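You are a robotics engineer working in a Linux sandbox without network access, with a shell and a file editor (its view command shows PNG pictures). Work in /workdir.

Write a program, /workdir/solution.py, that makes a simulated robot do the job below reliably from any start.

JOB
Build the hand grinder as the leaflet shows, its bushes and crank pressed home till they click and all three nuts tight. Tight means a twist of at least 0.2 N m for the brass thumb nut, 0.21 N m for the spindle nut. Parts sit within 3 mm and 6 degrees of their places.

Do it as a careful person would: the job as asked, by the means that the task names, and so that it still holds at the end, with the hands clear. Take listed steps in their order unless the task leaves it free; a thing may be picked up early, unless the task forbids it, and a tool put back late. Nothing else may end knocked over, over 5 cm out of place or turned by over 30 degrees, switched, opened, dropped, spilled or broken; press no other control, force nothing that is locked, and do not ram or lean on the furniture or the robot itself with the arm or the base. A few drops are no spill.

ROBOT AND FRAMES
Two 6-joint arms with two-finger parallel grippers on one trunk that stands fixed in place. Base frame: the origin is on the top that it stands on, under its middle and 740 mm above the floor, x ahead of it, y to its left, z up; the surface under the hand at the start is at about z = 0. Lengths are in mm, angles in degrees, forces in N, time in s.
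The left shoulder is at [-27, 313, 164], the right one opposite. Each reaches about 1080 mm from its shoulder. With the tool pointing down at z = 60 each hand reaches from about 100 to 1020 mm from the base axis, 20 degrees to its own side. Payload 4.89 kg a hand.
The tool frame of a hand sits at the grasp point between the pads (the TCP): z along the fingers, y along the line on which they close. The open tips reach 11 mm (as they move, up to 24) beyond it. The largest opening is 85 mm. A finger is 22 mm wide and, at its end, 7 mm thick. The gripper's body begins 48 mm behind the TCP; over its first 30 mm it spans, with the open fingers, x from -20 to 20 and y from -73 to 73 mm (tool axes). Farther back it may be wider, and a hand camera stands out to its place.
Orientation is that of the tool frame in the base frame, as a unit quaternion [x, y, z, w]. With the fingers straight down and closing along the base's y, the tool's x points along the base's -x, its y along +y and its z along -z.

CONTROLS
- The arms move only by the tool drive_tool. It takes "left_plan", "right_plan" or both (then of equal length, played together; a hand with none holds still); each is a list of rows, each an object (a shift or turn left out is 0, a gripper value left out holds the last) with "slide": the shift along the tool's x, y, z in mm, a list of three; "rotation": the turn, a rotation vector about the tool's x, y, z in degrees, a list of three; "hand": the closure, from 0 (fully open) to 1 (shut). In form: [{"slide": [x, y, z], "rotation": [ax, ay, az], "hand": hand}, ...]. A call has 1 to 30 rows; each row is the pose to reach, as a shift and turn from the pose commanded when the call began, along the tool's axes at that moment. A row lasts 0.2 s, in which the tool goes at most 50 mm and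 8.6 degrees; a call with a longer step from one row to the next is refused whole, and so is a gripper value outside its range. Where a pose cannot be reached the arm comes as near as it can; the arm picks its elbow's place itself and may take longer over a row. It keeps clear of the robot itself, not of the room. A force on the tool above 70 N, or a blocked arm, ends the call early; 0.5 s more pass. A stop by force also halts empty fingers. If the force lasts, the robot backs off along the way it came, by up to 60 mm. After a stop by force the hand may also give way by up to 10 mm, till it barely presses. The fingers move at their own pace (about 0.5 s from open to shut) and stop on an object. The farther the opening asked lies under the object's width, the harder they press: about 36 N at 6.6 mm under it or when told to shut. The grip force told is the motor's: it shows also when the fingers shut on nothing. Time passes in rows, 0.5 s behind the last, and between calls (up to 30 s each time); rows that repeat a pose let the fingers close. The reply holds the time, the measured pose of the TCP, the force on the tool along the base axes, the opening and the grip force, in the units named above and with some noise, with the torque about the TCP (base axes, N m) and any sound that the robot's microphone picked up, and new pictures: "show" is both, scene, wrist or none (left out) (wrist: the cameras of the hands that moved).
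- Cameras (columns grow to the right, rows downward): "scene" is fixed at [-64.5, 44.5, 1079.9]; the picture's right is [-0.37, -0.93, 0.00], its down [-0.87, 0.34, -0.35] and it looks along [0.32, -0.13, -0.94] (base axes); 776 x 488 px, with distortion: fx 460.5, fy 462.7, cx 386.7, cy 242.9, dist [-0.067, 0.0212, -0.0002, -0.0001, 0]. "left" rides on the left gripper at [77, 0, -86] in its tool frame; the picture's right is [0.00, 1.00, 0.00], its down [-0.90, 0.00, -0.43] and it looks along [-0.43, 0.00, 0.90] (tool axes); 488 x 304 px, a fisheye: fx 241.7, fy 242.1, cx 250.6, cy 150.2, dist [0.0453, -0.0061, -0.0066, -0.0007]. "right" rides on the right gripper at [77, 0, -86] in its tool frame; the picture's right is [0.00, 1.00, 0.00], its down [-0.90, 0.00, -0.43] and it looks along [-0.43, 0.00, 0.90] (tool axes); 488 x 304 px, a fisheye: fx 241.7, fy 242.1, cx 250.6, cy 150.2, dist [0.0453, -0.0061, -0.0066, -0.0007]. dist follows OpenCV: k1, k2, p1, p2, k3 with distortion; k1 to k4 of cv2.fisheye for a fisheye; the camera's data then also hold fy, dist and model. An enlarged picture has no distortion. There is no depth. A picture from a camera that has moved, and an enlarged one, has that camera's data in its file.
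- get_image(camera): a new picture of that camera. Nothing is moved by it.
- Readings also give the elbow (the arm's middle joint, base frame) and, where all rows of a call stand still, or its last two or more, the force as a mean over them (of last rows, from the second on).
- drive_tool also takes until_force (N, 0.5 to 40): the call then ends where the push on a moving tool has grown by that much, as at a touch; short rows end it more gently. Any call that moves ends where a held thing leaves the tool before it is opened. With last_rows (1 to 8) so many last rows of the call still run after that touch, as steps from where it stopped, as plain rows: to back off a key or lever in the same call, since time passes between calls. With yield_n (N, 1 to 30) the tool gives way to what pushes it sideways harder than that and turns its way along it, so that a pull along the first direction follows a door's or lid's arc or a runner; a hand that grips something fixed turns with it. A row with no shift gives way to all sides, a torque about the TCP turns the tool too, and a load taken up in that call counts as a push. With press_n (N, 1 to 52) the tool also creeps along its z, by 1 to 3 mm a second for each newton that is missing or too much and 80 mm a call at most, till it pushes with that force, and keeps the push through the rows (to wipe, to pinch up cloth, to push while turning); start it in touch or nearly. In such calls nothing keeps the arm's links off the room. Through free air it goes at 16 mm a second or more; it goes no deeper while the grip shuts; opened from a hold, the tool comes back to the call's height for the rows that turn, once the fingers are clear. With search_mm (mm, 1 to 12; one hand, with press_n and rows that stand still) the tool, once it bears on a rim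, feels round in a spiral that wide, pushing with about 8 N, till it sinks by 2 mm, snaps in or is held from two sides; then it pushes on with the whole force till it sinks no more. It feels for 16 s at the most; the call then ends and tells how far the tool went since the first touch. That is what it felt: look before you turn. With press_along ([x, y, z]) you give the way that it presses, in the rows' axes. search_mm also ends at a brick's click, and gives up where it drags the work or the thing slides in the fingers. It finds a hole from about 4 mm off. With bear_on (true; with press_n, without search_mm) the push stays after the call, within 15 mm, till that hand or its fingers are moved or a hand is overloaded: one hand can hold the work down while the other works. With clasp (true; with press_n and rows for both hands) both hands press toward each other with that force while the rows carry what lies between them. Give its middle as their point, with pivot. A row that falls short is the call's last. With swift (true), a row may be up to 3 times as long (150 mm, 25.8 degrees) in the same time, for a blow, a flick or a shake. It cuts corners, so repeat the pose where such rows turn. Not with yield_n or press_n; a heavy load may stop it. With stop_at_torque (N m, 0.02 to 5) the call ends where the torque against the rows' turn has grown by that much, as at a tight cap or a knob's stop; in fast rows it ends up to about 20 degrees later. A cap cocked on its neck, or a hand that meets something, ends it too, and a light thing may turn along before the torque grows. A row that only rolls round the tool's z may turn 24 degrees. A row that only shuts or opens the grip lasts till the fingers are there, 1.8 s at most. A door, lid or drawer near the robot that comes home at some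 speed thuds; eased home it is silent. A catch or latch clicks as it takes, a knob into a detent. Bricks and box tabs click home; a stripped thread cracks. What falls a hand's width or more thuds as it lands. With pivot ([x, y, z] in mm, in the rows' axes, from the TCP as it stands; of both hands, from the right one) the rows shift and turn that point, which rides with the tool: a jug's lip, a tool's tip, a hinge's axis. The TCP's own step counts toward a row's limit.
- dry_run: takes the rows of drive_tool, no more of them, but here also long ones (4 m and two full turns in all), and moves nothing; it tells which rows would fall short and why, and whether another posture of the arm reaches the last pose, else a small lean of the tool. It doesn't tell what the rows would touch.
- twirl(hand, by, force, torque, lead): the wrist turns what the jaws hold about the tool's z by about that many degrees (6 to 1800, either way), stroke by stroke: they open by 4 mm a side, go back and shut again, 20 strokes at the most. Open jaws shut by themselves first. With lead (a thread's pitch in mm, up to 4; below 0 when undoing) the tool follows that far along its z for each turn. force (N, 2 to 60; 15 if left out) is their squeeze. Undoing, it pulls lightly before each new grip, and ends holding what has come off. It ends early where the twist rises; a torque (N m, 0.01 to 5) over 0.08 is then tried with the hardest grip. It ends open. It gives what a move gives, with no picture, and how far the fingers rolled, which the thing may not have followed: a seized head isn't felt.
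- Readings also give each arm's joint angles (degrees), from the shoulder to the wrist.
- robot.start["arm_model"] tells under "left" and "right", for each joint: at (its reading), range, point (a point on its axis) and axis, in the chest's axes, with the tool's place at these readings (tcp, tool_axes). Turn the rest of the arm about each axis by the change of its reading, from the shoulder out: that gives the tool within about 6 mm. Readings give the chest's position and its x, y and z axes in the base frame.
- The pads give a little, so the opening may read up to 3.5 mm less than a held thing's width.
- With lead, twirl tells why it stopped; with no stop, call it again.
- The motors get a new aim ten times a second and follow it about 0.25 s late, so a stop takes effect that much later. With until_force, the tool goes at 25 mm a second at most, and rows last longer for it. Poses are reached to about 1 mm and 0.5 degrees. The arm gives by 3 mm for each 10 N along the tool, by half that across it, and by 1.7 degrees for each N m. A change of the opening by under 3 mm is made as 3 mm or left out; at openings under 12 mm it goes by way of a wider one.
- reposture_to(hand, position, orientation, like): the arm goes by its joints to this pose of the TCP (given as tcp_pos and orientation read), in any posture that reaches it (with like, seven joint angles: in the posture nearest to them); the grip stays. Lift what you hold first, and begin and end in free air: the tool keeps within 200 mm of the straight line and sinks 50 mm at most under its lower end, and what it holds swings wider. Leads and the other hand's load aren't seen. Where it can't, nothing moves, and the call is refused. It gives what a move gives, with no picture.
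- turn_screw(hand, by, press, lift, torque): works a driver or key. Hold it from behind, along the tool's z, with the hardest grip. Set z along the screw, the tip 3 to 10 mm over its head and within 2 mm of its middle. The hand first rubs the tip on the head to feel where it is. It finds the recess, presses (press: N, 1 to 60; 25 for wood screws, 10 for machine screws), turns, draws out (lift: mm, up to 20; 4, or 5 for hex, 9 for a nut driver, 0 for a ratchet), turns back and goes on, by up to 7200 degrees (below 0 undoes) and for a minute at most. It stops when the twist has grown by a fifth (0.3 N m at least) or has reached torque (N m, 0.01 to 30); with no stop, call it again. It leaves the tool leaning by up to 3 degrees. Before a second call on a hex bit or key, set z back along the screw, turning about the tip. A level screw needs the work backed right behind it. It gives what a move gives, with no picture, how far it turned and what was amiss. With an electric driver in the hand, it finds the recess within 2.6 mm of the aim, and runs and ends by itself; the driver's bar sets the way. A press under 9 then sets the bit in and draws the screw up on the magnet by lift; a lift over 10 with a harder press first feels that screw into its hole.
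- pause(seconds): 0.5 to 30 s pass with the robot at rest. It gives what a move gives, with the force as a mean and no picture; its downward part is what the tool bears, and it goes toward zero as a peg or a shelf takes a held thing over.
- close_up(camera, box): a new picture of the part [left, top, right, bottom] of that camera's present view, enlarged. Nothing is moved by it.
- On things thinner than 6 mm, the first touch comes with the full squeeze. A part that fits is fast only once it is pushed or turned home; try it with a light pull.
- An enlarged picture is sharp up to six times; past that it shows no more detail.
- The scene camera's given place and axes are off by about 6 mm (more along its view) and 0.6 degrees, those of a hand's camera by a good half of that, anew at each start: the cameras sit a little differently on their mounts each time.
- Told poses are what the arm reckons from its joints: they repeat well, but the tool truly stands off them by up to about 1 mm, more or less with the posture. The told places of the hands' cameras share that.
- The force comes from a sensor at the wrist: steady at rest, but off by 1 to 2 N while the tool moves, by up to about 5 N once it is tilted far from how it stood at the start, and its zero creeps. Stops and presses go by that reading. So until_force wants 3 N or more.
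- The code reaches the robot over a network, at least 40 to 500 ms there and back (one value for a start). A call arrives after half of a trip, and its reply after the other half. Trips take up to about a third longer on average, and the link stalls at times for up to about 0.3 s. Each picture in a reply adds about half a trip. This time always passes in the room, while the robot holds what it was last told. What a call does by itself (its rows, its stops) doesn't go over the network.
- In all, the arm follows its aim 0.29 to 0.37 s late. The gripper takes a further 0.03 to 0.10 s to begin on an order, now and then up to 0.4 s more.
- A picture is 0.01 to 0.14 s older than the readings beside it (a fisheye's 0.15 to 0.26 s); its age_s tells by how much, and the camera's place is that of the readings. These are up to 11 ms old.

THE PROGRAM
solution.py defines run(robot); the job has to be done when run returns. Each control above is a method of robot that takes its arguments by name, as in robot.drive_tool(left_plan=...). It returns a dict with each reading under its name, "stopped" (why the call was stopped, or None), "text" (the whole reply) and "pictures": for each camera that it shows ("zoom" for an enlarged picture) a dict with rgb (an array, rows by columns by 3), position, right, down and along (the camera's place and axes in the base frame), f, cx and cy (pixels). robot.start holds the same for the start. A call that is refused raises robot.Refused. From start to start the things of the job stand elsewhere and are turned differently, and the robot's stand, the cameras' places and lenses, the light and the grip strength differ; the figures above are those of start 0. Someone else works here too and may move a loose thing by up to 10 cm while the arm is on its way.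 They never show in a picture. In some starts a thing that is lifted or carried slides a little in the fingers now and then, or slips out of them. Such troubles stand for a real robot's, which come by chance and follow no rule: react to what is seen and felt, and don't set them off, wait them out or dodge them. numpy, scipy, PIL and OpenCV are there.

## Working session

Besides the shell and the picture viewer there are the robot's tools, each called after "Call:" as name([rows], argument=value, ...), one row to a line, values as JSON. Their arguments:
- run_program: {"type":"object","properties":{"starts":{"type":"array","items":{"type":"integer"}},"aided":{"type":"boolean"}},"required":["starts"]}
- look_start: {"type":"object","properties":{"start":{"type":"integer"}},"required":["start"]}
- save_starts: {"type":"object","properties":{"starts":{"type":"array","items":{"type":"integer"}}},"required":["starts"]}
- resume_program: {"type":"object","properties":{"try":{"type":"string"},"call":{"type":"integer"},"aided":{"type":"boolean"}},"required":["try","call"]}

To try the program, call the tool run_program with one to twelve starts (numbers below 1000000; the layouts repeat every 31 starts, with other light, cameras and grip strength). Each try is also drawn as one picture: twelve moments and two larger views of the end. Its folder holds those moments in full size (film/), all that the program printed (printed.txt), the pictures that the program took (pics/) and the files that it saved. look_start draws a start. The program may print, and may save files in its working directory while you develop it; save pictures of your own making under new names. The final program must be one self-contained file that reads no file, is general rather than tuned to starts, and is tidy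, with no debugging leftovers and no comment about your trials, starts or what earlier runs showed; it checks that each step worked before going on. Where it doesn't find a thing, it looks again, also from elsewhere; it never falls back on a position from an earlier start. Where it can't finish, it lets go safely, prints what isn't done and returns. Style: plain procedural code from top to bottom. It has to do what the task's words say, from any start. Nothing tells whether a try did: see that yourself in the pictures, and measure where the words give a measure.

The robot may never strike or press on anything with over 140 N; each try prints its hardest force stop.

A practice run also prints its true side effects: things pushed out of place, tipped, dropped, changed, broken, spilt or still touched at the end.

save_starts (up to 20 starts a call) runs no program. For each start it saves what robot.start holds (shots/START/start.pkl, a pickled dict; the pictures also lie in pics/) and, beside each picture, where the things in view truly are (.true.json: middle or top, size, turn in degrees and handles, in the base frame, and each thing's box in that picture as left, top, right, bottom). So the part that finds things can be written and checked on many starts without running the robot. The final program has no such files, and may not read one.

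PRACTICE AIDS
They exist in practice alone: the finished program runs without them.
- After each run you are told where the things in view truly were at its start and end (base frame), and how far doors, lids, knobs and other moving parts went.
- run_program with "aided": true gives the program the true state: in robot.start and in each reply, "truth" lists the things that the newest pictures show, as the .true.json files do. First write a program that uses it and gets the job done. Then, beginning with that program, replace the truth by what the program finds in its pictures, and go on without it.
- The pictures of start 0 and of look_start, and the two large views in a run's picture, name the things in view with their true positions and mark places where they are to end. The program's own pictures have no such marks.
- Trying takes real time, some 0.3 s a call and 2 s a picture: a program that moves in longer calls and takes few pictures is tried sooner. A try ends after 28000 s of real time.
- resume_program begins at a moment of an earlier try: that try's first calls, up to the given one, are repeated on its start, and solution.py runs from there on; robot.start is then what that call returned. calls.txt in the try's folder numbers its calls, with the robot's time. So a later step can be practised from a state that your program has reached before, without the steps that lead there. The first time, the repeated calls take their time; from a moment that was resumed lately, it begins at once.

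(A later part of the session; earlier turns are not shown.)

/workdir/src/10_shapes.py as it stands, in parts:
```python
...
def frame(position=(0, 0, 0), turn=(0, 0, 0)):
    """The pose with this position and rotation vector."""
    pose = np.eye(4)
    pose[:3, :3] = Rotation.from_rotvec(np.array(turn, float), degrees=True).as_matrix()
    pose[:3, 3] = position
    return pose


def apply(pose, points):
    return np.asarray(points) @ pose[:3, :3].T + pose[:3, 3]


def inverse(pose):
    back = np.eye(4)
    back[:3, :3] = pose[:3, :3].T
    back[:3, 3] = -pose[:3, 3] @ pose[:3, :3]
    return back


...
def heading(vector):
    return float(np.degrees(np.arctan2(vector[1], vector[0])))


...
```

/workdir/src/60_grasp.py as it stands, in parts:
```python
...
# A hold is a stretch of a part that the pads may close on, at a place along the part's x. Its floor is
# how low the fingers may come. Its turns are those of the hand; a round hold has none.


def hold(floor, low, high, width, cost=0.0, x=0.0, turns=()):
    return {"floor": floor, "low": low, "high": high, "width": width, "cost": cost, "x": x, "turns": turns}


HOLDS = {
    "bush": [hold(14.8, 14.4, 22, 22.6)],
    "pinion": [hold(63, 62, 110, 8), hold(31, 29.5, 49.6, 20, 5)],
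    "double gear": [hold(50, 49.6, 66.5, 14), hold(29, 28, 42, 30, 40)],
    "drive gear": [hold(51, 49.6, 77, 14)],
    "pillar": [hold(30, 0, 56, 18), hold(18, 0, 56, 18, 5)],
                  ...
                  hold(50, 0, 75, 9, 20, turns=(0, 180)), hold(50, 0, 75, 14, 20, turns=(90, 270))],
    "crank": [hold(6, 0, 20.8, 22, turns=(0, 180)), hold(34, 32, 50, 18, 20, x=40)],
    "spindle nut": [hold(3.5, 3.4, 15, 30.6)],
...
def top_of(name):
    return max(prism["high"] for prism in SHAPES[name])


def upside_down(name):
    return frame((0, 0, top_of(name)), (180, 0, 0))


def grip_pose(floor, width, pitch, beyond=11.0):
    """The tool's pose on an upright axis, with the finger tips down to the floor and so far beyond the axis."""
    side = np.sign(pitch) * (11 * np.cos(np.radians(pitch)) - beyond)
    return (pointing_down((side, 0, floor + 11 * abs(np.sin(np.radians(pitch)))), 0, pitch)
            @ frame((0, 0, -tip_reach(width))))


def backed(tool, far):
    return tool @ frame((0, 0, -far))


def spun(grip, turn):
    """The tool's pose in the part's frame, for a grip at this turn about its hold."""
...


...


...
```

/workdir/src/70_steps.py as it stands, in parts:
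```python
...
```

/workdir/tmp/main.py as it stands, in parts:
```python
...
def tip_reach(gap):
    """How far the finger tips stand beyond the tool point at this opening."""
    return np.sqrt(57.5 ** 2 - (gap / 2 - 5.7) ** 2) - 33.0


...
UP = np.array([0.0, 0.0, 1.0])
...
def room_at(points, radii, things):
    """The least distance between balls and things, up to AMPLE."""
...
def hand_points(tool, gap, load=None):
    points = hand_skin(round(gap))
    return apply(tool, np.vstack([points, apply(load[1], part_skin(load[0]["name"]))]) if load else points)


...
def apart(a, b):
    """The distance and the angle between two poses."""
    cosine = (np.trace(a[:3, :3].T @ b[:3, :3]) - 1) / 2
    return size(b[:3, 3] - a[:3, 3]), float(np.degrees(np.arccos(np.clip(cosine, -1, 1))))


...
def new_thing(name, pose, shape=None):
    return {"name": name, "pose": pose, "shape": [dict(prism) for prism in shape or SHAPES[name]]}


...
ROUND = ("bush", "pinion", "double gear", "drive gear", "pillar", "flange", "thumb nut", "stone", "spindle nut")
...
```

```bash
    return frame((grip["x"], 0, 0), (0, 0, turn)) @ grip["pose"]


@lru_cache(maxsize=None)
def grips(name, pitch):
    """The ways to hold a part with the tool at this angle to its axis."""
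    found, alone = [], [new_thing(name, np.eye(4))]
    for grip in HOLDS[name]:
        width, tip = grip["width"], tip_reach(grip["width"])
        axis = at_height(np.zeros((1, 2)), 0) + np.arange(grip["low"], grip["high"], 0.5)[:, None] * UP
        for beyond in (11,) if pitch % 180 == 0 else (17, 14, 11, 7.5, 5):
            if abs(pitch) <= 90:
                pose = grip_pose(grip["floor"], width, pitch, beyond)
            else:
                floor = top_of(name) - grip["high"] + 1.2
                pose = upside_down(name) @ grip_pose(floor, width, np.sign(pitch) * 180 - pitch, beyond)
            on_pad = [apply(inverse(pose), axis + (error, 0, 0)) for error in (-1.5, 1.5)]
            touch = min(((np.abs(at[:, 0]) < 10.5) & (np.abs(at[:, 2] - tip + 18.5) < 18)).sum() / 2 for at in on_pad)
            way = {**grip, "pose": pose, "cost": grip["cost"] + 80 / max(touch, 1), "back": 0}
            tool = spun(way, (*grip["turns"], 90)[0])
            room = room_at(hand_points(tool, width + 2), 0, alone) if touch >= 3 else 0
            while 0.4 < room < 20:
                way["back"] += 8
                room = room_at(hand_points(backed(tool, way["back"]), width + 12), 0, alone)
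            found += [way] * bool(room >= 20)
    return sorted(found, key=lambda way: way["cost"])


def stance_cost(hand, tool, gap, things, other=None):
    """How bad a pose is for the hand; infinite where it has no room."""
    points = hand_points(tool, gap)
    room = room_at(points, 0, things) if points[:, 2].min() > 0.5 else 0
    free = arm_room(hand, tool, other) if room > 0.3 else -1
    return np.inf if free < 0 else 150 / (room + 2) + 150 / (free + 8) + abs(posture(hand, tool)[5]) / 40


def ranked(hand, tools, gap, things, back, rise, other=None):
    """Costs and numbers of the poses that the hand can come to along its z and from above, the best first."""
    for cost, k in sorted((stance_cost(hand, tool, gap, things, other), k) for k, tool in enumerate(tools)):
        ways = [backed(tools[k], back / 2), backed(tools[k], back), raised(tools[k], rise / 2), raised(tools[k], rise)]
        if cost < np.inf and all(stance_cost(hand, tool, gap, things, other) < np.inf for tool in ways):
            yield cost, k


def tilt_of(pose):
    return float(np.degrees(np.arccos(np.clip(pose[2, 2], -1, 1))))


def plan_move(part, seats, rise, spoilt):
    """The best hand and grip, of those not spoilt, to bring a part to one of the seats; None if there is none."""
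    name, things, best = part["name"], standing(part), {"cost": np.inf}
    spots = [part["pose"][:3, 3], seats[0][:3, 3]]
    others = {hand: parking(OTHER[hand], spots)[0] for hand in SIDE}
    poses = [part["pose"]]
    if name in REVERSIBLE:
        poses = [pose for pose in (part["pose"], part["pose"] @ upside_down(name)) if pose[2, 2] > -0.2]
    options = []
    for pose, hand, pitch in product(poses, SIDE, sorted({*PITCHES, *np.negative(PITCHES[1:-1])})):
        leans = np.abs(abs(pitch) - np.array([tilt_of(pose), tilt_of(seats[0])]))
        cost = (leans / 2 + leans ** 2 / 100).sum() + size(spots[0] - foot(hand)) / 60 + 40 * (not is_calibrated(hand))
        if leans.max() < 91 and max(size(spot - foot(hand)) for spot in spots) < 1100:
            options.append((cost, pose, hand, pitch))
    for bound, pose, hand, pitch in sorted(options, key=lambda option: option[0]):
        for grip in grips(name, pitch) if bound + 20 < best["cost"] else ():
            width, back, cost = grip["width"], grip["back"], bound + grip["cost"]
            turns = grip["turns"] or heading(pose[2, :2]) + np.arange(0, 360, 15)
            turns = [turn for turn in turns if abs((pose @ spun(grip, turn))[2, 1]) < 0.2
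                     and (pose @ spun(grip, turn))[2, 2] < 0.1 and cost + 15 < best["cost"]
                     and not any(hand == used and max(apart(tool, pose @ spun(grip, turn))) < 20 for used, tool in spoilt)]
            tools = [pose @ spun(grip, turn) for turn in turns]
            for taking, k in islice(ranked(hand, tools, width + 12, things, back, 50, others[hand]), 1 if name in ROUND else 4):
                tools = [seat @ spun(grip, turns[k]) for seat in seats]
                giving = next(ranked(hand, tools, width + 7, things, back, rise, others[hand]), (np.inf, 0))[0]
                if cost + taking + giving < best["cost"]:
                    best = {"cost": cost + taking + giving, "hand": hand, "pose": pose, "grip": spun(grip, turns[k]),
                            "width": width, "back": back, "seats": seats}
    return best if best["cost"] < np.inf else None


def free_places(part, rest):
    """Poses for a part that rests this way, on free spots of the bench near the bed and between the arms."""
    middle, things = named("bed")[0]["pose"][:3, 3], standing(part)
    radius = np.hypot(*apply(rest, part_skin(part["name"]))[:, :2].T).max()
    spots = [spot * (1, 1, 0) for spot in bench_points(middle, 420, 30)
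             if spot[0] > 120 and min(size(spot - foot(hand)) for hand in SIDE) > 270]

    def cost(spot):
        room = room_at(spot[None] + np.array([[5], [60]]) * UP, radius + 15, things)
        return np.inf if room < 0 else size(spot - middle) / 2 + max(size(spot - foot(hand)) for hand in SIDE) / 3 - 4 * room

    chosen = []
    for value, spot in sorted(((cost(spot), spot) for spot in spots), key=lambda pair: pair[0]):
        if value < np.inf and len(chosen) < 4 and all(size(spot - other) > 100 for other in chosen):
            chosen.append(spot)
    return [frame(spot, (0, 0, yaw)) @ rest for spot in chosen for yaw in range(0, 360, 30)]


def plan_relay(part, spoilt):
    """A plan that brings a part to a better place on the bench: upright, or else on its side."""
    name = part["name"]
    for tilt, spin in RESTS[name][:1 if part["pose"][2, 2] > -0.5 else 2]:
        places = free_places(part, resting(name, tilt, spin))
        plan = places and plan_move(part, places, 30, spoilt)
        if plan:
            return plan
    return None
E
cat > src/70_steps.py <<'E'


# ------------------------------------------------------------------ the steps of the leaflet
# A seat tells how deep a part goes in, how much of that is left to press or screw, how far the part
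# is turned to and fro to ease it in, and the turns that it may have on the bed.

ANY = tuple(range(0, 360, 15))
SEATS = {
    "bush": (14, 13, 0, ANY), "pinion": (17, 0, 6, ANY), "double gear": (17, 0, 8, ANY), "drive gear": (17, 0, 8, ANY),
    "pillar": (83, 0, 6, ANY), "bridge": (61, 0, 0.3, (0, 180)), "thumb nut": (17, 7.5, 0, ANY),
    "flange": (49, 0, 6, ANY), "stone": (41, 0, 6, ANY), "tool rest": (47, 0, 1, (0, 180)),
    "crank": (15, 13, 0, (180,)), "spindle nut": (17, 7.5, 0, ANY),
}
STEPS = [
    ("bush", (46, 0, 15)), ("bush", (0, 0, 15)), ("bush", (-46, 0, 15)), ("pinion", (46, 0, 20)),
    ("double gear", (0, 0, 20)), ("pillar", (92, 0, 14)), ("pillar", (-92, 0, 14)), ("drive gear", (-46, 0, 20)),
    ("bridge", (0, 0, 70)), ("thumb nut", (92, 0, 81)), ("thumb nut", (-92, 0, 81)), ("flange", (46, 0, 82)),
    ("stone", (46, 0, 90)), ("flange", (46, 0, 106)), ("tool rest", (46, -44, 14)), ("crank", (-46, 0, 97)),
    ("spindle nut", (46, 0, 114)),
]
TO_DO = []


def take(robot, part, plan):
    """Grips a part as planned, if it is still there; tells whether the hand holds it."""
    hand, width = plan["hand"], plan["width"]
    arm, part["pose"] = ARMS[hand], plan["pose"]
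    make_way(robot, hand, [part["pose"][:3, 3], plan["seats"][0][:3, 3]])
    if not is_calibrated(hand):
        calibrate(robot, hand, part)
    set_gap(robot, hand, width + 12)
    if not travel(robot, hand, backed(part["pose"] @ plan["grip"], plan["back"])):
        return False
    middle, radius = bulk(part)
    give = (1.5, 1.5, 0.1, 0.01, 0.01, 0.01 if part["name"] in ROUND else 1.5)
    if measure([look(robot, hand, middle, radius + 10)], part, 3, give) < 0.35:
        return False
    goal = part["pose"] @ plan["grip"]
    go_straight(robot, hand, backed(goal, plan["back"] - 12))
    if not go_straight(robot, hand, goal, 5, until_force=8) or apart(arm["tool"], goal)[0] < 1.5:
        set_gap(robot, hand, 0, 4)
        if -5 < arm["gap"] - width < 2.5:
            arm["load"] = part, inverse(arm["tool"]) @ part["pose"]
            return True
    let_go(robot, hand, width + 12, plan["back"])
    return False


def let_go(robot, hand, gap, back):
    arm = ARMS[hand]
    arm["load"] = None
    set_gap(robot, hand, gap)
    go_straight(robot, hand, backed(arm["aim"], back), 15)


def refit_load(robot, hand):
    """Sees how the part sits in the fingers, in which it may have slid; tells whether that is clear."""
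    arm = ARMS[hand]
    part, axes = arm["load"][0], arm["tool"][:3, :3]
    middle, radius = bulk(part)
    view, shape, others, fits = look(robot, hand, middle, radius + 15), part["shape"], neighbours(part), []
    for reach, turn in ((0, 0), (24, 0), (24, -10), (24, 10), (24, -22), (24, 22)):
        pose = arm["tool"] @ frame((0, 0, 15), (0, turn, 0)) @ frame((0, 0, -15)) @ arm["load"][1]
        part["pose"] = slide_to_edges(view, shape, pose, axes.T[[0, 2]], reach, others) if reach else pose
        read_teeth([view], part, others)
        pose = fit([view], shape, part["pose"], np.array([1.5, 0.4, 1.5, 0.3, 3 if reach else 1, 1]), axes, others)
        fits.append((support(view, shape, pose, others) - 0.04 * bool(reach) - 0.03 * bool(turn), pose))
        if len(fits) > 1 and max(agreed for agreed, _ in fits) > 0.5:
            break
    agreed, part["pose"] = max(fits, key=lambda fitted: fitted[0])
    arm["load"] = part, inverse(arm["tool"]) @ part["pose"]
    return agreed > 0.3


def locate_bed(robot, hand, spot):
    """Measures the bed anew from where the hand is, and looks for it where it has gone; gives the view."""
    bed = named("bed")[0]
    view, before = look(robot, hand, spot, 110), bed["pose"]
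    for reach in (0, 14):
        bed["pose"] = before
        if measure([view], bed, reach, (2, 2, 0.3, 0.01, 0.01, 1.5)) > 0.45:
            return view
    bed["pose"] = before
    return None


def seek_bed(robot):
    """Finds the bed again after it has been moved."""
    bed = named("bed")[0]
    views = watch(robot, bench_points(bed["pose"][:3, 3], 200, 40), 380, least=3)
    found = find_bed(views)
    if not found:
        raise Trouble("the bed isn't found")
    bed["pose"] = found["pose"]
    measure(views, bed, 6, (4, 4, 0.1, 0.01, 0.01, 4))


def bring(robot, hand, seats, back, rise):
    """Carries the load to above one of the seats; gives that seat's number, or None."""
    arm = ARMS[hand]
    tools = [seat @ inverse(arm["load"][1]) for seat in seats]
    for _, k in islice(ranked(hand, tools, arm["gap"] + 8, standing(), back, rise), 5):
        if travel(robot, hand, raised(tools[k], rise)):
            return k
    return None


def sink(robot, hand, goal, force):
    """Lowers the load toward the goal till it bears on something; gives how much of the way is left."""
    arm = ARMS[hand]
    go_straight(robot, hand, raised(goal, min(arm["aim"][2, 3] - goal[2, 3], 12)), 4.5, until_force=force) \
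        or go_straight(robot, hand, raised(goal, -2.5), 3, until_force=force)
    return arm["tool"][2, 3] - goal[2, 3]


def set_down(robot, hand, back, places):
    """Puts the load down on the first of these places that can be reached, and lets go of it."""
    arm = ARMS[hand]
    k = bring(robot, hand, places, back, 30)
    if k is None:
        return False
    refit_load(robot, hand)
    goal = places[k] @ inverse(arm["load"][1])
    go_straight(robot, hand, raised(goal, 12), 15)
    sink(robot, hand, goal, 4)
    let_go(robot, hand, arm["gap"] + 12, back)
    return True


def insert(robot, hand, place, back):
    """Lowers the load into its place on the bed and eases it in; gives the seat, or None if it isn't in."""
    arm, bed = ARMS[hand], named("bed")[0]
    part = arm["load"][0]
    depth, rest, wiggle, turns = SEATS[part["name"]]
    depth = min(depth, 131 - place[2])
    seats = [frame(place, (0, 0, turn)) for turn in turns]
    for attempt in range(4):
        k = bring(robot, hand, [bed["pose"] @ seat for seat in seats], back, depth + 12)
        if k is None or not refit_load(robot, hand):
            return None
        if not locate_bed(robot, hand, apply(bed["pose"], place)):
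            seek_bed(robot)
            continue
        goal = bed["pose"] @ seats[k] @ inverse(arm["load"][1])
        if arm_room(hand, goal) < 0 or hand_points(goal, arm["gap"])[:, 2].min() < 1:
            continue
        go_straight(robot, hand, raised(goal, max(depth + 4, arm["aim"][2, 3] - goal[2, 3] - 8)), 15)
        left = sink(robot, hand, goal, 4 if "nut" in part["name"] else 8)
        for push in (4, 6, 8, 10):
            if left < rest + 1.2 or left > depth - 1:
                break
            axis = apply(bed["pose"], place)
            poses = [frame(axis, (0, 0, wiggle * share * push / 4)) @ frame(-axis) @ arm["aim"]
                     for share in (0.35, 0.7, 0.35, 0, -0.35, -0.7, -0.35, 0, 0, 0)]
            drive(robot, hand, rows_to(hand, poses), press_n=push, press_along=(-arm["aim"][2, :3]).tolist())
            left = arm["tool"][2, 3] - goal[2, 3]
        if left < min(rest + 2, depth - 1):
            return seats[k]
        go_straight(robot, hand, raised(goal, depth + 12), 8)
    return None


def height_over(robot, hand, part, seat):
    """How far above its seat a part stands, as the hand's camera sees it; None if it isn't there."""
    bed = named("bed")[0]
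    view = locate_bed(robot, hand, apply(bed["pose"] @ seat, top_of(part["name"]) / 2 * UP))
    if view is None:
        return None
    place, others = bed["pose"] @ seat, neighbours(part)
    part["pose"] = slide_to_edges(view, part["shape"], raised(place, 6), np.array([UP, 0 * UP]), 9, others)
    if measure([view], part, 0, (0.3, 0.3, 2, 0.5, 0.5, 0.01 if part["name"] in ROUND else 3)) < 0.35:
        return None
    return part["pose"][2, 3] - place[2, 3]


def stand_over(robot, tools, gap, things, back):
    """Brings a hand, opened so far, to behind the best of these poses; gives the hand and the pose."""
    spots = [tools[0][:3, 3]]
    options = [(cost + effort(hand, tools[k]) / 2, hand, tools[k]) for hand in SIDE if is_calibrated(hand)
               for cost, k in islice(ranked(hand, tools, gap, things, back, back, parking(OTHER[hand], spots)[0]), 8)]
    for _, hand, tool in sorted(options, key=lambda option: option[0])[:8]:
        make_way(robot, hand, spots)
        set_gap(robot, hand, gap)
        if travel(robot, hand, backed(tool, back)):
            return hand, tool
    raise Trouble("no hand gets to its place")


def press_home(robot, part, seat):
    """Presses a part into its seat with the shut fingers; tells whether it clicked home."""
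    spot = apply(named("bed")[0]["pose"] @ seat, (0, 0, solids(part["shape"])[part["name"] == "bush"]["high"]))
    for force in (35, 45):
        tools = [pointing_down(spot + (tip_reach(0) + 1) * UP, yaw) for yaw in ANY]
        hand, tool = stand_over(robot, tools, 0, standing(part), max(part["pose"][2, 3] - seat[2, 3], 0) + 8)
        reply = drive(robot, hand, [{}] * 12, press_n=force)
        high = ARMS[hand]["tool"][2, 3] - tool[2, 3] + 1
        go_straight(robot, hand, raised(tool, 40))
        if abs(high) < 1.5 and "heard" in reply["text"] or abs(high) < 0.8:
            return hand
    return None


def tighten(robot, part, seat):
    """Screws a nut down till it is tight."""
    width, bed = HOLDS[part["name"]][0]["width"], named("bed")[0]
    for _ in range(3):
        place = raised(bed["pose"] @ seat, max(part["pose"][2, 3] - seat[2, 3], 0))
        tools = [place @ frame(turn=(0, 0, yaw)) @ grip_pose(8, width, 0) for yaw in ANY]
        hand, tool = stand_over(robot, tools, width + 8, standing(part), 24)
        arm = ARMS[hand]
        if height_over(robot, hand, part, seat) is None:
            return None
        go_straight(robot, hand, frame(part["pose"][:3, 3] - place[:3, 3]) @ tool, 5, until_force=8)
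        tight = False
        for _ in range(5):
            reply = take_readings(robot.twirl(hand=hand, by=1800, force=15, torque=0.3, lead=1.25))
            arm["aim"], tight = arm["tool"], "rose to the torque" in reply["text"]
            if tight or arm["tool"][2, 3] < (bed["pose"] @ seat @ grip_pose(8, width, 0))[2, 3] - 2:
                break
        let_go(robot, hand, width + 8, 40)
        high = height_over(robot, hand, part, seat)
        if high is None:
            return None
        if tight and high < 1.8:
            return hand
    return None


def build_in(part, seat):
    """Makes a part one with the bed."""
    bed = named("bed")[0]
    for prism in part["shape"]:
        ends = np.sort(apply(seat, [(*prism["at"], prism["low"]), (*prism["at"], prism["high"])])[:, 2])
        bed["shape"].append({**prism, "at": apply(seat, (*prism["at"], 0))[:2], "low": ends[0], "high": ends[1],
                             "phase": prism["phase"] + heading(seat[:2, 0])})
    bed.pop("ball", None)
    forget(part)


def recover(robot, hand):
    """Looks for the part that has slipped out of a hand."""
    arm = ARMS[hand]
    part, arm["load"] = arm["load"][0], None
    forget(part)
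    go_straight(robot, hand, raised(arm["aim"], max(140 - lowest(arm["aim"], 0), 40)))
    set_gap(robot, hand, 85)
    for radius in (130, 320, 900):
        if any(found["name"] == part["name"] for found in restock(robot, bulk(part)[0], radius)):
            return


def mount(robot, name, place):
    """Does one step: fetches a part, puts it in its place, makes it fast and checks it."""
    depth, rest, _, turns = SEATS[name]
    spoilt = []
    for _ in range(12):
        part, bed = fetch(robot, name), named("bed")[0]
        seats = [bed["pose"] @ frame(place, (0, 0, turn)) for turn in turns]
        plan = plan_move(part, seats, min(depth, 131 - place[2]) + 12, spoilt) or plan_relay(part, spoilt)
        if plan is None:
            raise Trouble(f"no grip is found on the {name}")
        hand, back = plan["hand"], plan["back"]
        spoilt.append((hand, plan["pose"] @ plan["grip"]))
        try:
            if not take(robot, part, plan):
                continue
            go_straight(robot, hand, raised(ARMS[hand]["aim"], 24), 8)
            seat = insert(robot, hand, place, back) if plan["seats"] is seats else None
            if seat is None:
                places = free_places(part, resting(name, 0, 0)) if plan["seats"] is seats else plan["seats"]
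                if not set_down(robot, hand, back, places) and not set_down(robot, hand, back, [plan["pose"]]):
                    raise Trouble(f"the {name} can't be put down")
                continue
        except Slipped:
            spoilt.pop()
            recover(robot, hand)
            continue
        let_go(robot, hand, plan["width"] + 7, back + 10)
        high = height_over(robot, hand, part, seat)
        if high is None or high > rest + 2:
            continue
        if rest and not (tighten if "nut" in name else press_home)(robot, part, seat):
            continue
        build_in(part, seat)
        return
    raise Trouble(f"the {name} doesn't go into its place")
E
cat > src/90_run.py <<'E'


def clear_hands(robot):
    """Puts down what a hand still holds and parks both arms."""
    for hand, arm in ARMS.items():
        try:
            if arm["load"]:
                part = arm["load"][0]
                if not set_down(robot, hand, 40, free_places(part, resting(part["name"], 0, 0))):
                    sink(robot, hand, raised(arm["aim"], -lowest(arm["aim"], arm["gap"], arm["load"])), 4)
                    let_go(robot, hand, arm["gap"] + 12, 40)
        except Slipped:
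            arm["load"] = None
    for hand in SIDE:
        make_way(robot, hand, [bed["pose"][:3, 3] for bed in named("bed")] or [np.array([300.0, 0, 0])])


def run(robot):
    wake(robot)
    TO_DO[:] = STEPS
    try:
        survey(robot)
        while TO_DO:
            mount(robot, *TO_DO[0])
            TO_DO.pop(0)
    except (Trouble, robot.Refused) as trouble:
        print(f"Stopped: {trouble}. Not done: {', '.join(name for name, _ in TO_DO)}.")
    clear_hands(robot)
E
python - <<'E'
p='/workdir/src/52_find.py'; s=open(p).read()
s=s.replace('''    view["label"] = label * ~body
''','''    view["label"] = label * ~body
    return view
''').replace('''        if "label" not in view:
            read_colours(view)
''','').replace('body, small = own_body','robot, small = own_body').replace('& ~body[2::4','& ~robot[2::4').replace('label * ~body','label * ~robot')
a=s.index('@lru_cache(maxsize=None)\ndef resting_poses'); b=s.index('@lru_cache(maxsize=None)\ndef blob_areas')
s=s[:a]+'''def resting(name, tilt, spin):
    """The pose of a part that rests on the bench in this way, with its middle over the origin."""
    pose = frame(turn=(0, tilt, 0)) @ frame(turn=(0, 0, spin))
    points = apply(pose, part_skin(name))
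    return frame(-np.r_[points[:, :2].mean(0), points[:, 2].min()]) @ pose


@lru_cache(maxsize=None)
def resting_poses(name):
    """All the poses in which a part may rest over the origin, and the height of its middle in each."""
    poses = []
    for tilt, spin in RESTS[name]:
        for yaw in range(0, 360, 360 if name in ROUND and tilt % 180 == 0 else 20):
            pose = frame(turn=(0, 0, yaw)) @ resting(name, tilt, spin)
            poses += [pose] + [raised(pose, RACK_TOP)] * (name in ("pillar", "crank") and tilt == 0)
    return [(pose, apply(pose, part_skin(name))[:, 2].mean()) for pose in poses]


'''+s[b:]
open(p,'w').write(s)
p='/workdir/src/10_shapes.py'; s=open(p).read()
s=s.replace('import islice','import islice, product'); open(p,'w').write(s)
p='/workdir/src/54_room.py'; s=open(p).read()
s=s.replace('85), "grey", corner','85), "paper", corner'); open(p,'w').write(s)
p='/workdir/src/56_watch.py'; s=open(p).read()
s=s.replace('posture(hand, robot_start(robot, hand))[0]) > 10','swing) > 10').replace('''else list(SIDE)
    while True:''','''else list(SIDE)
    swing = posture(hands[0], ARMS[hands[0]]["aim"])[0]
    while True:'''); open(p,'w').write(s)
E
cat > dev/drv.py <<'E'
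"""Development driver: runs the program with logging."""
import sys; sys.path.insert(0,'/workdir/dev')
import lib, time, pickle, traceback, numpy as np, cv2
from aid import NAMES, true_pose
G=lib.__dict__
LOG=open('log.txt','w'); DEPTH=[0]; R=[None]; T0=time.time()
def log(*a): print(f"[{R[0].n} {R[0].t:.0f}s]"+' '*DEPTH[0],*a,file=LOG,flush=True)
def P(pose): return f"({pose[0,3]:.1f},{pose[1,3]:.1f},{pose[2,3]:.1f} t{lib.tilt_of(pose):.1f} y{lib.heading(pose[:2,0]):.0f})"
def short(x):
    if isinstance(x,dict):
        if 'grip' in x: return f"plan[{x['hand']} c{x['cost']:.0f} w{x['width']} b{x['back']} pitch{180-lib.tilt_of(x['grip']):.0f} tool{P(x['pose']@x['grip'])}]"
        if 'rgb' in x: return 'view'
        if 'name' in x: return f"{x['name']}{P(x['pose'])}"+(f"s{x['sure']:.2f}" if 'sure' in x else '')
    if isinstance(x,np.ndarray): return P(x) if x.shape==(4,4) else str(np.round(x).astype(int).tolist()) if x.size<7 else f"{len(x)}pts"
    if isinstance(x,(list,tuple)):
        if len(x) and isinstance(x[0],dict) and 'rgb' in x[0]: return f"{len(x)}views"
        if len(x)>3 and not isinstance(x[0],dict): return f"[{len(x)}]"
        return '['+' '.join(short(e) for e in x)+']'
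    if isinstance(x,(float,np.floating)): return f"{x:.2f}"
    if isinstance(x,Robot) or callable(x): return ''
    return str(x)
def truth_note(thing):
    ts=[t for t in R[0].truth.values() if NAMES.get(t['name'])==thing['name']]
    if not ts: return ''
    pts=lib.apply(thing['pose'],lib.part_skin(thing['name'])); c=(pts.min(0)+pts.max(0))/2
    t=min(ts,key=lambda t:np.linalg.norm(c-t['centre']))
    return f"true{t['centre']} tilt{t['tilt']} yaw{t['yaw']} z{t['foot_top_z']}"
class Robot:
    def __init__(s,r): s.r=r; s.Refused=r.Refused; s.start=r.start; s.n=0; s.t=0; s.truth={}; s.pics=0; s.take(r.start)
    def take(s,r):
        for t in r.get('truth') or (): s.truth[(t['name'],tuple(t['centre']))]=t
    def fresh(s,hand):
        if s.start.get('truth'): s.truth={}; s.get_image(camera=hand)
    def __getattr__(s,k):
        f=getattr(s.r,k)
        def g(**kw):
            try: r=f(**kw)
            except s.Refused as e: log('REFUSED',k,str(e)[:200]); raise
            s.n+=1; s.t=r.get('t') or s.t; s.take(r); s.pics+=k=='close_up'
            opts={a:b for a,b in kw.items() if not a.endswith('_plan') and a!='press_along'}
            extra=[l[:170] for l in r['text'].split('\n') if l and not l.startswith(('left','right','chest','t:','truth'))]
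            if k=='dry_run' and 'fall short' in r['text']: log('DRY',r['text'][:260].replace('\n',' '))
            if k in('drive_tool','twirl') and (extra or 'press_n' in opts):
                h=kw.get('hand') or ('left' if 'left_plan' in kw else 'right')
                log(f"{k} {h} {opts} p={r.get(h+'_tcp_pos')} F={r.get(h+'_wrist_force')} T={r.get(h+'_ft_torque')} gap={r.get(h+'_finger_gap')} {extra}")
            return r
        return g
def slim(v): return {k:x for k,x in v.items() if k not in('smooth','label','left','redness')}
def dump(name,**kw):
    pickle.dump({'arms':{h:{k:v for k,v in a.items() if k!='lens'} for h,a in lib.ARMS.items()},'things':lib.THINGS,'todo':lib.TO_DO,'n':R[0].n,'truth':list(R[0].truth.values()),**kw},open(f'{name}.pkl','wb'))
def wrap(name,before=False,after=None,quiet=None,pre=None):
    f=G[name]
    def g(*a,**k):
        head=name+'('+' '.join(filter(None,[short(x) for x in a]))+')'
        if before: log(head)
        if pre: pre(*a)
        t=time.process_time(); DEPTH[0]+=1
        try: r=f(*a,**k)
        except BaseException as e: DEPTH[0]-=1; log(name,'RAISED',type(e).__name__,e) if before else 0; raise
        DEPTH[0]-=1
        if not (quiet and quiet(r)): log(name if before else head,'->',short(r),after(r,*a) if after else '',f"cpu{time.process_time()-t:.0f}" if time.process_time()-t>3 else '')
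        return r
    G[name]=g
def after_measure(r,views,thing,*a):
    if r<0.5: dump(f'm{R[0].n}',views=[slim(v) for v in views],thing=thing)
    return P(thing['pose'])
def after_inspect(r,robot,part):
    return ''
def after_height(r,robot,hand,part,seat):
    robot.fresh(hand); return truth_note(part)
def after_refit(r,robot,hand):
    a=lib.ARMS[hand]; return f"moved {np.round(a['load'][1][:3,3]-OLD[0][:3,3],1)} turned {np.round(lib.turn_of(a['load'][1]@lib.inverse(OLD[0])),1)} gap {a['gap']}"
OLD=[None]
def pre_refit(robot,hand): OLD[0]=lib.ARMS[hand]['load'][1]
def pre_recover(robot,hand):
    a=lib.ARMS[hand]; log('DROP',short(a['load'][0]),'low',round(lib.lowest(a['tool'],0,a['load'])),'from bed',round(lib.size((a['tool']-lib.named('bed')[0]['pose'])[:2,3]))); print('DROP',short(a['load'][0]))
def after_recover(r,robot,hand):
    robot.fresh(hand); return [(t['name'],t['centre'],t['tilt']) for t in robot.truth.values() if t['tilt']>3]
def pre_stock(views,middle,radius): dump(f's{R[0].n}',views=[slim(v) for v in views],middle=middle,radius=radius)
def after_survey(r,robot):
    return ' '.join(short(t) for t in lib.THINGS if t['name'] not in lib.SEATS)
def install():
    wrap('survey',True,after_survey); wrap('mount',True,pre=lambda *a:dump(f'c{R[0].n}')); wrap('watch'); wrap('take_stock',pre=pre_stock); wrap('find_bed')
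    wrap('calibrate',after=lambda r,robot,hand,t:f"{np.round((lib.inverse(lib.CAMERA_MOUNT)@lib.ARMS[hand]['mount'])[:3,3],1)} {np.round(lib.turn_of(lib.inverse(lib.CAMERA_MOUNT)@lib.ARMS[hand]['mount']),2)} {P(t['pose'])}")
    wrap('confirm',after=lambda r,v,p:short(p)); wrap('inspect',True); wrap('measure',after=after_measure); wrap('plan_move'); wrap('plan_relay'); wrap('take',after=lambda r,robot,p,plan:f"gap {lib.ARMS[plan['hand']]['gap']}")
    wrap('refit_load',after=after_refit,pre=pre_refit); wrap('seek_bed',True); wrap('bring',quiet=lambda r:r is not None); wrap('sink'); wrap('set_down',True); wrap('insert',True); wrap('height_over',after=after_height)
    wrap('press_home',True); wrap('tighten',True); wrap('recover',True,after=after_recover,pre=pre_recover); wrap('restock',True); wrap('travel',quiet=lambda r:r)
def run(robot,main=None):
    cv2.setNumThreads(1)
    R[0]=Robot(robot); install()
    try: (main or lib.run)(R[0])
    except Exception: log(traceback.format_exc()); print(traceback.format_exc()[-900:])
    dump('end'); print(f"todo {len(lib.TO_DO)} robot {R[0].t:.0f}s real {time.time()-T0:.0f}s cpu {time.process_time():.0f}s pics {R[0].pics}")
E
cat > solution.py <<'E'
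import sys; sys.path.insert(0,'/workdir/dev')
import drv, lib
def run(robot):
    def main(robot):
        lib.wake(robot); lib.TO_DO[:]=lib.STEPS; lib.survey(robot)
    drv.run(robot,main)
E
sed -i 's/^def named.*//' dev/aid.py
cat > tmp/q.py <<'E'
import sys; sys.path.insert(0,'/workdir/dev')
from lib import *
for n in HOLDS:
    t=time.time(); print(n,{p:[(round(g['cost']),g['width'],g['back']) for g in grips(n,p)][:3] for p in (0,25,50,90,130,180)},round(time.time()-t,1))
E
python tmp/q.py
```

```text
bush {0: [(11, 22.6, 32)], 25: [(18, 22.6, 32), (23, 22.6, 32)], 50: [(18, 22.6, 32), (27, 22.6, 32)], 90: [(11, 22.6, 48), (11, 22.6, 40), (11, 22.6, 40)], 130: [(20, 22.6, 40)], 180: [(13, 22.6, 40)]} 0.0
pinion {0: [(2, 8, 72)], 25: [(2, 8, 64), (3, 8, 64), (3, 8, 64)], 50: [(3, 8, 56), (3, 8, 48), (4, 8, 48)], 90: [(4, 8, 48), (4, 8, 40), (4, 8, 40)], 130: [(3, 8, 64), (3, 8, 56), (5, 8, 48)], 180: []} 0.2
double gear {0: [(5, 14, 40), (47, 30, 56)], 25: [(6, 14, 40), (6, 14, 40), (7, 14, 32)], 50: [(6, 14, 40), (7, 14, 40), (8, 14, 32)], 90: [(5, 14, 48), (5, 14, 48), (5, 14, 40)], 130: [], 180: []} 0.1
drive gear {0: [(3, 14, 64)], 25: [(3, 14, 56), (4, 14, 56), (4, 14, 56)], 50: [(3, 14, 48), (4, 14, 48), (4, 14, 40)], 90: [(4, 14, 72), (4, 14, 64), (4, 14, 64)], 130: [], 180: []} 0.1
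pillar {0: [(3, 18, 48), (7, 18, 64)], 25: [(3, 18, 48), (4, 18, 48), (4, 18, 40)], 50: [(3, 18, 40), (4, 18, 48), (4, 18, 40)], 90: [(4, 18, 48), (4, 18, 40), (4, 18, 40)], 130: [(3, 18, 56), (3, 18, 56), (5, 18, 48)], 180: [(2, 18, 80), (7, 18, 80)]} 0.1
bridge {0: [(10, 32, 32)], 25: [(13, 32, 32), (18, 32, 32), (27, 32, 32)], 50: [(13, 32, 48), (20, 32, 48)], 90: [], 130: [(13, 32, 48), (18, 32, 48)], 180: [(9, 32, 32)]} 0.0
flange {0: [(15, 34, 24)], 25: [(23, 34, 32)], 50: [(23, 34, 32)], 90: [(15, 34, 48), (15, 34, 48), (15, 34, 40)], 130: [(23, 34, 32)], 180: [(15, 34, 24)]} 0.0
thumb nut {0: [(8, 26.6, 32)], 25: [(11, 26.6, 32), (13, 26.6, 32), (18, 26.6, 32)], 50: [(11, 26.6, 32), (13, 26.6, 32), (20, 26.6, 32)], 90: [(8, 26.6, 48), (8, 26.6, 40), (8, 26.6, 40)], 130: [(11, 26.6, 32), (15, 26.6, 32), (23, 26.6, 32)], 180: [(9, 26.6, 32)]} 0.0
stone {0: [(7, 56, 32)], 25: [(9, 56, 32), (11, 56, 32), (12, 56, 32)], 50: [(9, 56, 40), (11, 56, 40), (15, 56, 32)], 90: [(7, 56, 48), (7, 56, 48), (7, 56, 48)], 130: [(7, 56, 40), (8, 56, 40), (10, 56, 40)], 180: [(6, 56, 32)]} 0.1
tool rest {0: [(9, 40, 32), (19, 24, 32)], 25: [(9, 40, 32), (10, 40, 32), (12, 40, 32)], 50: [(9, 40, 40), (11, 40, 40), (15, 40, 32)], 90: [(9, 40, 48), (9, 40, 48), (9, 40, 40)], 130: [(16, 40, 32), (23, 40, 40), (23, 9, 56)], 180: []} 0.2
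crank {0: [(6, 22, 40), (25, 18, 40)], 25: [(7, 22, 72), (8, 22, 72), (8, 22, 80)], 50: [(7, 22, 88), (8, 22, 88), (9, 22, 80)], 90: [(6, 22, 80), (6, 22, 80), (6, 22, 80)], 130: [(5, 22, 40), (5, 22, 40), (6, 22, 40)], 180: [(4, 22, 40)]} 0.2
spindle nut {0: [(7, 30.6, 32)], 25: [(9, 30.6, 32), (11, 30.6, 32), (13, 30.6, 32)], 50: [(9, 30.6, 32), (11, 30.6, 40), (15, 30.6, 32)], 90: [(7, 30.6, 48), (7, 30.6, 48), (7, 30.6, 40)], 130: [(10, 30.6, 32), (12, 30.6, 40), (18, 30.6, 32)], 180: [(8, 30.6, 32)]} 0.1
```

```bash
cd /workdir; python - <<'E'
p='/workdir/src/60_grasp.py'; s=open(p).read()
s=s.replace('''def hold(floor, low, high, width, cost=0.0, x=0.0, turns=()):''','''def hold(floor, low, high, width, cost=0.0, x=0.0, turns=(0,)):''')
s=s.replace("how low the fingers may come. Its turns are those of the hand; a round hold has none.","how low the fingers may come, and its turns are those that the hand may have about it.\n\nANY = tuple(range(0, 360, 15))")
s=s.replace('hold(34, 32, 50, 18, 20, x=40)]','hold(34, 32, 50, 18, 20, 40, ANY)]')
a=s.index('def spun('); b=s.index('def stance_cost')
s=s[:a]+'''@lru_cache(maxsize=None)
def grips(name, pitch):
    """The ways to hold a part with the tool at this angle to its axis: cost, pose, width and way of approach."""
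    found, alone = [], [new_thing(name, np.eye(4))]
    for grip, beyond in product(HOLDS[name], (11,) if pitch % 180 == 0 else (17, 14, 11, 7.5, 5)):
        width, pose = grip["width"], grip_pose(grip["floor"], grip["width"], pitch, beyond)
        if abs(pitch) > 90:
            floor = top_of(name) - grip["high"] + 1.2
            pose = upside_down(name) @ grip_pose(floor, width, np.sign(pitch) * 180 - pitch, beyond)
        axis = np.arange(grip["low"], grip["high"], 0.5)[:, None] * UP
        on_pad = [apply(inverse(pose), axis + (error, 0, 0)) - (0, 0, tip_reach(width) - 18.5) for error in (-1.5, 1.5)]
        touch = min(np.all(np.abs(points) < (10.5, 1, 18), axis=1).sum() / 2 for points in on_pad)
        for turn in grip["turns"] if touch >= 3 else ():
            tool, back = frame((grip["x"], 0, 0), (0, 0, turn)) @ pose, 0
            room = room_at(hand_points(tool, width + 2), 0, alone)
            while 0.4 < room < 20:
                back += 8
                room = room_at(hand_points(backed(tool, back), width + 12), 0, alone)
            found += [(grip["cost"] + 80 / touch, tool, width, back)] * bool(room >= 20)
    return sorted(found, key=lambda grip: grip[0])


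'''+s[b:]
a=s.index('    for bound, pose, hand, pitch in sorted('); b=s.index('    return best if best')
s=s[:a]+'''    for bound, pose, hand, pitch in sorted(options, key=lambda option: option[0]):
        for cost, grip, width, back in grips(name, pitch):
            if bound + cost + 12 > best["cost"]:
                break
            turns = heading(pose[2, :2]) + np.array(ANY) if name in ROUND else (0,)
            tools = [tool for tool in (pose @ frame(turn=(0, 0, turn)) @ grip for turn in turns)
                     if abs(tool[2, 1]) < 0.2 and tool[2, 2] < 0.1
                     and not any(hand == used and max(apart(tool, tried)) < 20 for used, tried in spoilt)]
            for taking, k in islice(ranked(hand, tools, width + 12, things, back, 50, others[hand]), 1):
                grip = inverse(pose) @ tools[k]
                ways = ranked(hand, [seat @ grip for seat in seats], width + 7, things, back, rise, others[hand])
                cost += bound + taking + next(ways, [np.inf])[0]
                if cost < best["cost"]:
                    best = {"cost": cost, "hand": hand, "pose": pose, "grip": grip, "width": width, "back": back,
                            "seats": seats}
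'''+s[b:]
open(p,'w').write(s)
p='/workdir/src/70_steps.py'; s=open(p).read()
s=s.replace("ANY = tuple(range(0, 360, 15))\n",""); open(p,'w').write(s)
E
python -c "
import sys; sys.path.insert(0,'dev')
import lib"
```

```text
(no output)
```

Call:
run_program(starts=[2,7], aided=true)

```text
start 2: the program ran to its end; ended at 106 s after 72 calls; force stops 0; side effects: none; picture: runs/030_start2/film.png
truly, at the start (base frame, mm): grinder bed middle [312.0, -564.0, 49.0], turned -87.0 degrees; drive gear middle [393.0, -376.0, 46.0], turned 65.0 degrees; double gear middle [188.0, -303.0, 34.0], turned -67.0 degrees; pinion spindle middle [214.0, -588.0, 56.0], turned 91.0 degrees; spacer pillar middle [435.0, -747.0, 50.0], turned -89.0 degrees; spacer pillar middle [436.0, -802.0, 50.0], turned -89.0 degrees; bridge bar middle [442.0, -596.0, 5.0], turned 112.0 degrees; steel flange middle [342.0, -723.0, 4.0], turned -161.0 degrees; small grindstone middle [314.0, -890.0, 8.0], turned -178.0 degrees; steel flange middle [130.0, -661.0, 4.0], turned -29.0 degrees; tool rest middle [327.0, -1045.0, 42.0], turned -123.0 degrees; bronze bush middle [453.0, -282.0, 11.0], turned 79.0 degrees; bronze bush middle [135.0, -542.0, 11.0], turned 66.0 degrees; brass thumb nut middle [246.0, -719.0, 7.0], turned -97.0 degrees; brass thumb nut middle [310.0, -808.0, 7.0], turned 63.0 degrees; spindle nut middle [233.0, -945.0, 8.0], turned 165.0 degrees
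truly, at the end (base frame, mm): grinder bed middle [312.0, -564.0, 49.0], turned -87.0 degrees; drive gear middle [393.0, -376.0, 46.0], turned 65.0 degrees; double gear middle [188.0, -303.0, 34.0], turned -67.0 degrees; pinion spindle middle [214.0, -588.0, 56.0], turned 91.0 degrees; spacer pillar middle [435.0, -747.0, 50.0], turned -89.0 degrees; spacer pillar middle [436.0, -802.0, 50.0], turned -89.0 degrees; bridge bar middle [442.0, -596.0, 5.0], turned 112.0 degrees; steel flange middle [342.0, -723.0, 4.0], turned -161.0 degrees; small grindstone middle [314.0, -890.0, 8.0], turned -178.0 degrees; steel flange middle [130.0, -661.0, 4.0], turned -29.0 degrees; tool rest middle [327.0, -1045.0, 42.0], turned -123.0 degrees; bronze bush middle [453.0, -282.0, 11.0], turned 79.0 degrees; bronze bush middle [135.0, -542.0, 11.0], turned 66.0 degrees; brass thumb nut middle [246.0, -719.0, 7.0], turned -97.0 degrees; brass thumb nut middle [310.0, -808.0, 7.0], turned 63.0 degrees; spindle nut middle [233.0, -945.0, 8.0], turned 165.0 degrees
todo 17 robot 106s real 71s cpu 28s pics 21

start 7: the program ran to its end; ended at 89 s after 64 calls; force stops 0; side effects: none; picture: runs/030_start7/film.png
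truly, at the start (base frame, mm): grinder bed middle [246.0, 105.0, 49.0], turned -89.0 degrees; drive gear middle [198.0, 534.0, 46.0], turned 159.0 degrees; double gear middle [389.0, 388.0, 40.0], turned -77.0 degrees; pinion spindle middle [222.0, 300.0, 56.0], turned 36.0 degrees; spacer pillar middle [374.0, -155.0, 50.0], turned -102.0 degrees; spacer pillar middle [362.0, -209.0, 50.0], turned -102.0 degrees; bridge bar middle [382.0, 133.0, 5.0], turned -113.0 degrees; steel flange middle [175.0, -129.0, 4.0], turned 151.0 degrees; small grindstone middle [246.0, -76.0, 8.0], turned 9.0 degrees; steel flange middle [179.0, -231.0, 4.0], turned -79.0 degrees; tool rest middle [455.0, -261.0, 42.0], turned 149.0 degrees; bronze bush middle [273.0, 389.0, 11.0], turned 9.0 degrees; bronze bush middle [23.0, 243.0, 11.0], turned -34.0 degrees; bronze bush middle [292.0, 294.0, 11.0], turned 146.0 degrees; brass thumb nut middle [375.0, -24.0, 7.0], turned 114.0 degrees; brass thumb nut middle [74.0, 120.0, 7.0], turned -132.0 degrees
truly, at the end (base frame, mm): grinder bed middle [246.0, 105.0, 49.0], turned -89.0 degrees; drive gear middle [198.0, 534.0, 46.0], turned 159.0 degrees; double gear middle [389.0, 388.0, 40.0], turned -77.0 degrees; pinion spindle middle [222.0, 300.0, 56.0], turned 36.0 degrees; spacer pillar middle [374.0, -155.0, 50.0], turned -102.0 degrees; spacer pillar middle [362.0, -209.0, 50.0], turned -102.0 degrees; bridge bar middle [382.0, 133.0, 5.0], turned -113.0 degrees; steel flange middle [175.0, -129.0, 4.0], turned 151.0 degrees; small grindstone middle [246.0, -76.0, 8.0], turned 9.0 degrees; steel flange middle [179.0, -231.0, 4.0], turned -79.0 degrees; tool rest middle [455.0, -261.0, 42.0], turned 149.0 degrees; bronze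 bush middle [273.0, 389.0, 11.0], turned 9.0 degrees; bronze bush middle [23.0, 243.0, 11.0], turned -34.0 degrees; bronze bush middle [292.0, 294.0, 11.0], turned 146.0 degrees; brass thumb nut middle [375.0, -24.0, 7.0], turned 114.0 degrees; brass thumb nut middle [74.0, 120.0, 7.0], turned -132.0 degrees
todo 17 robot 89s real 70s cpu 33s pics 15
```

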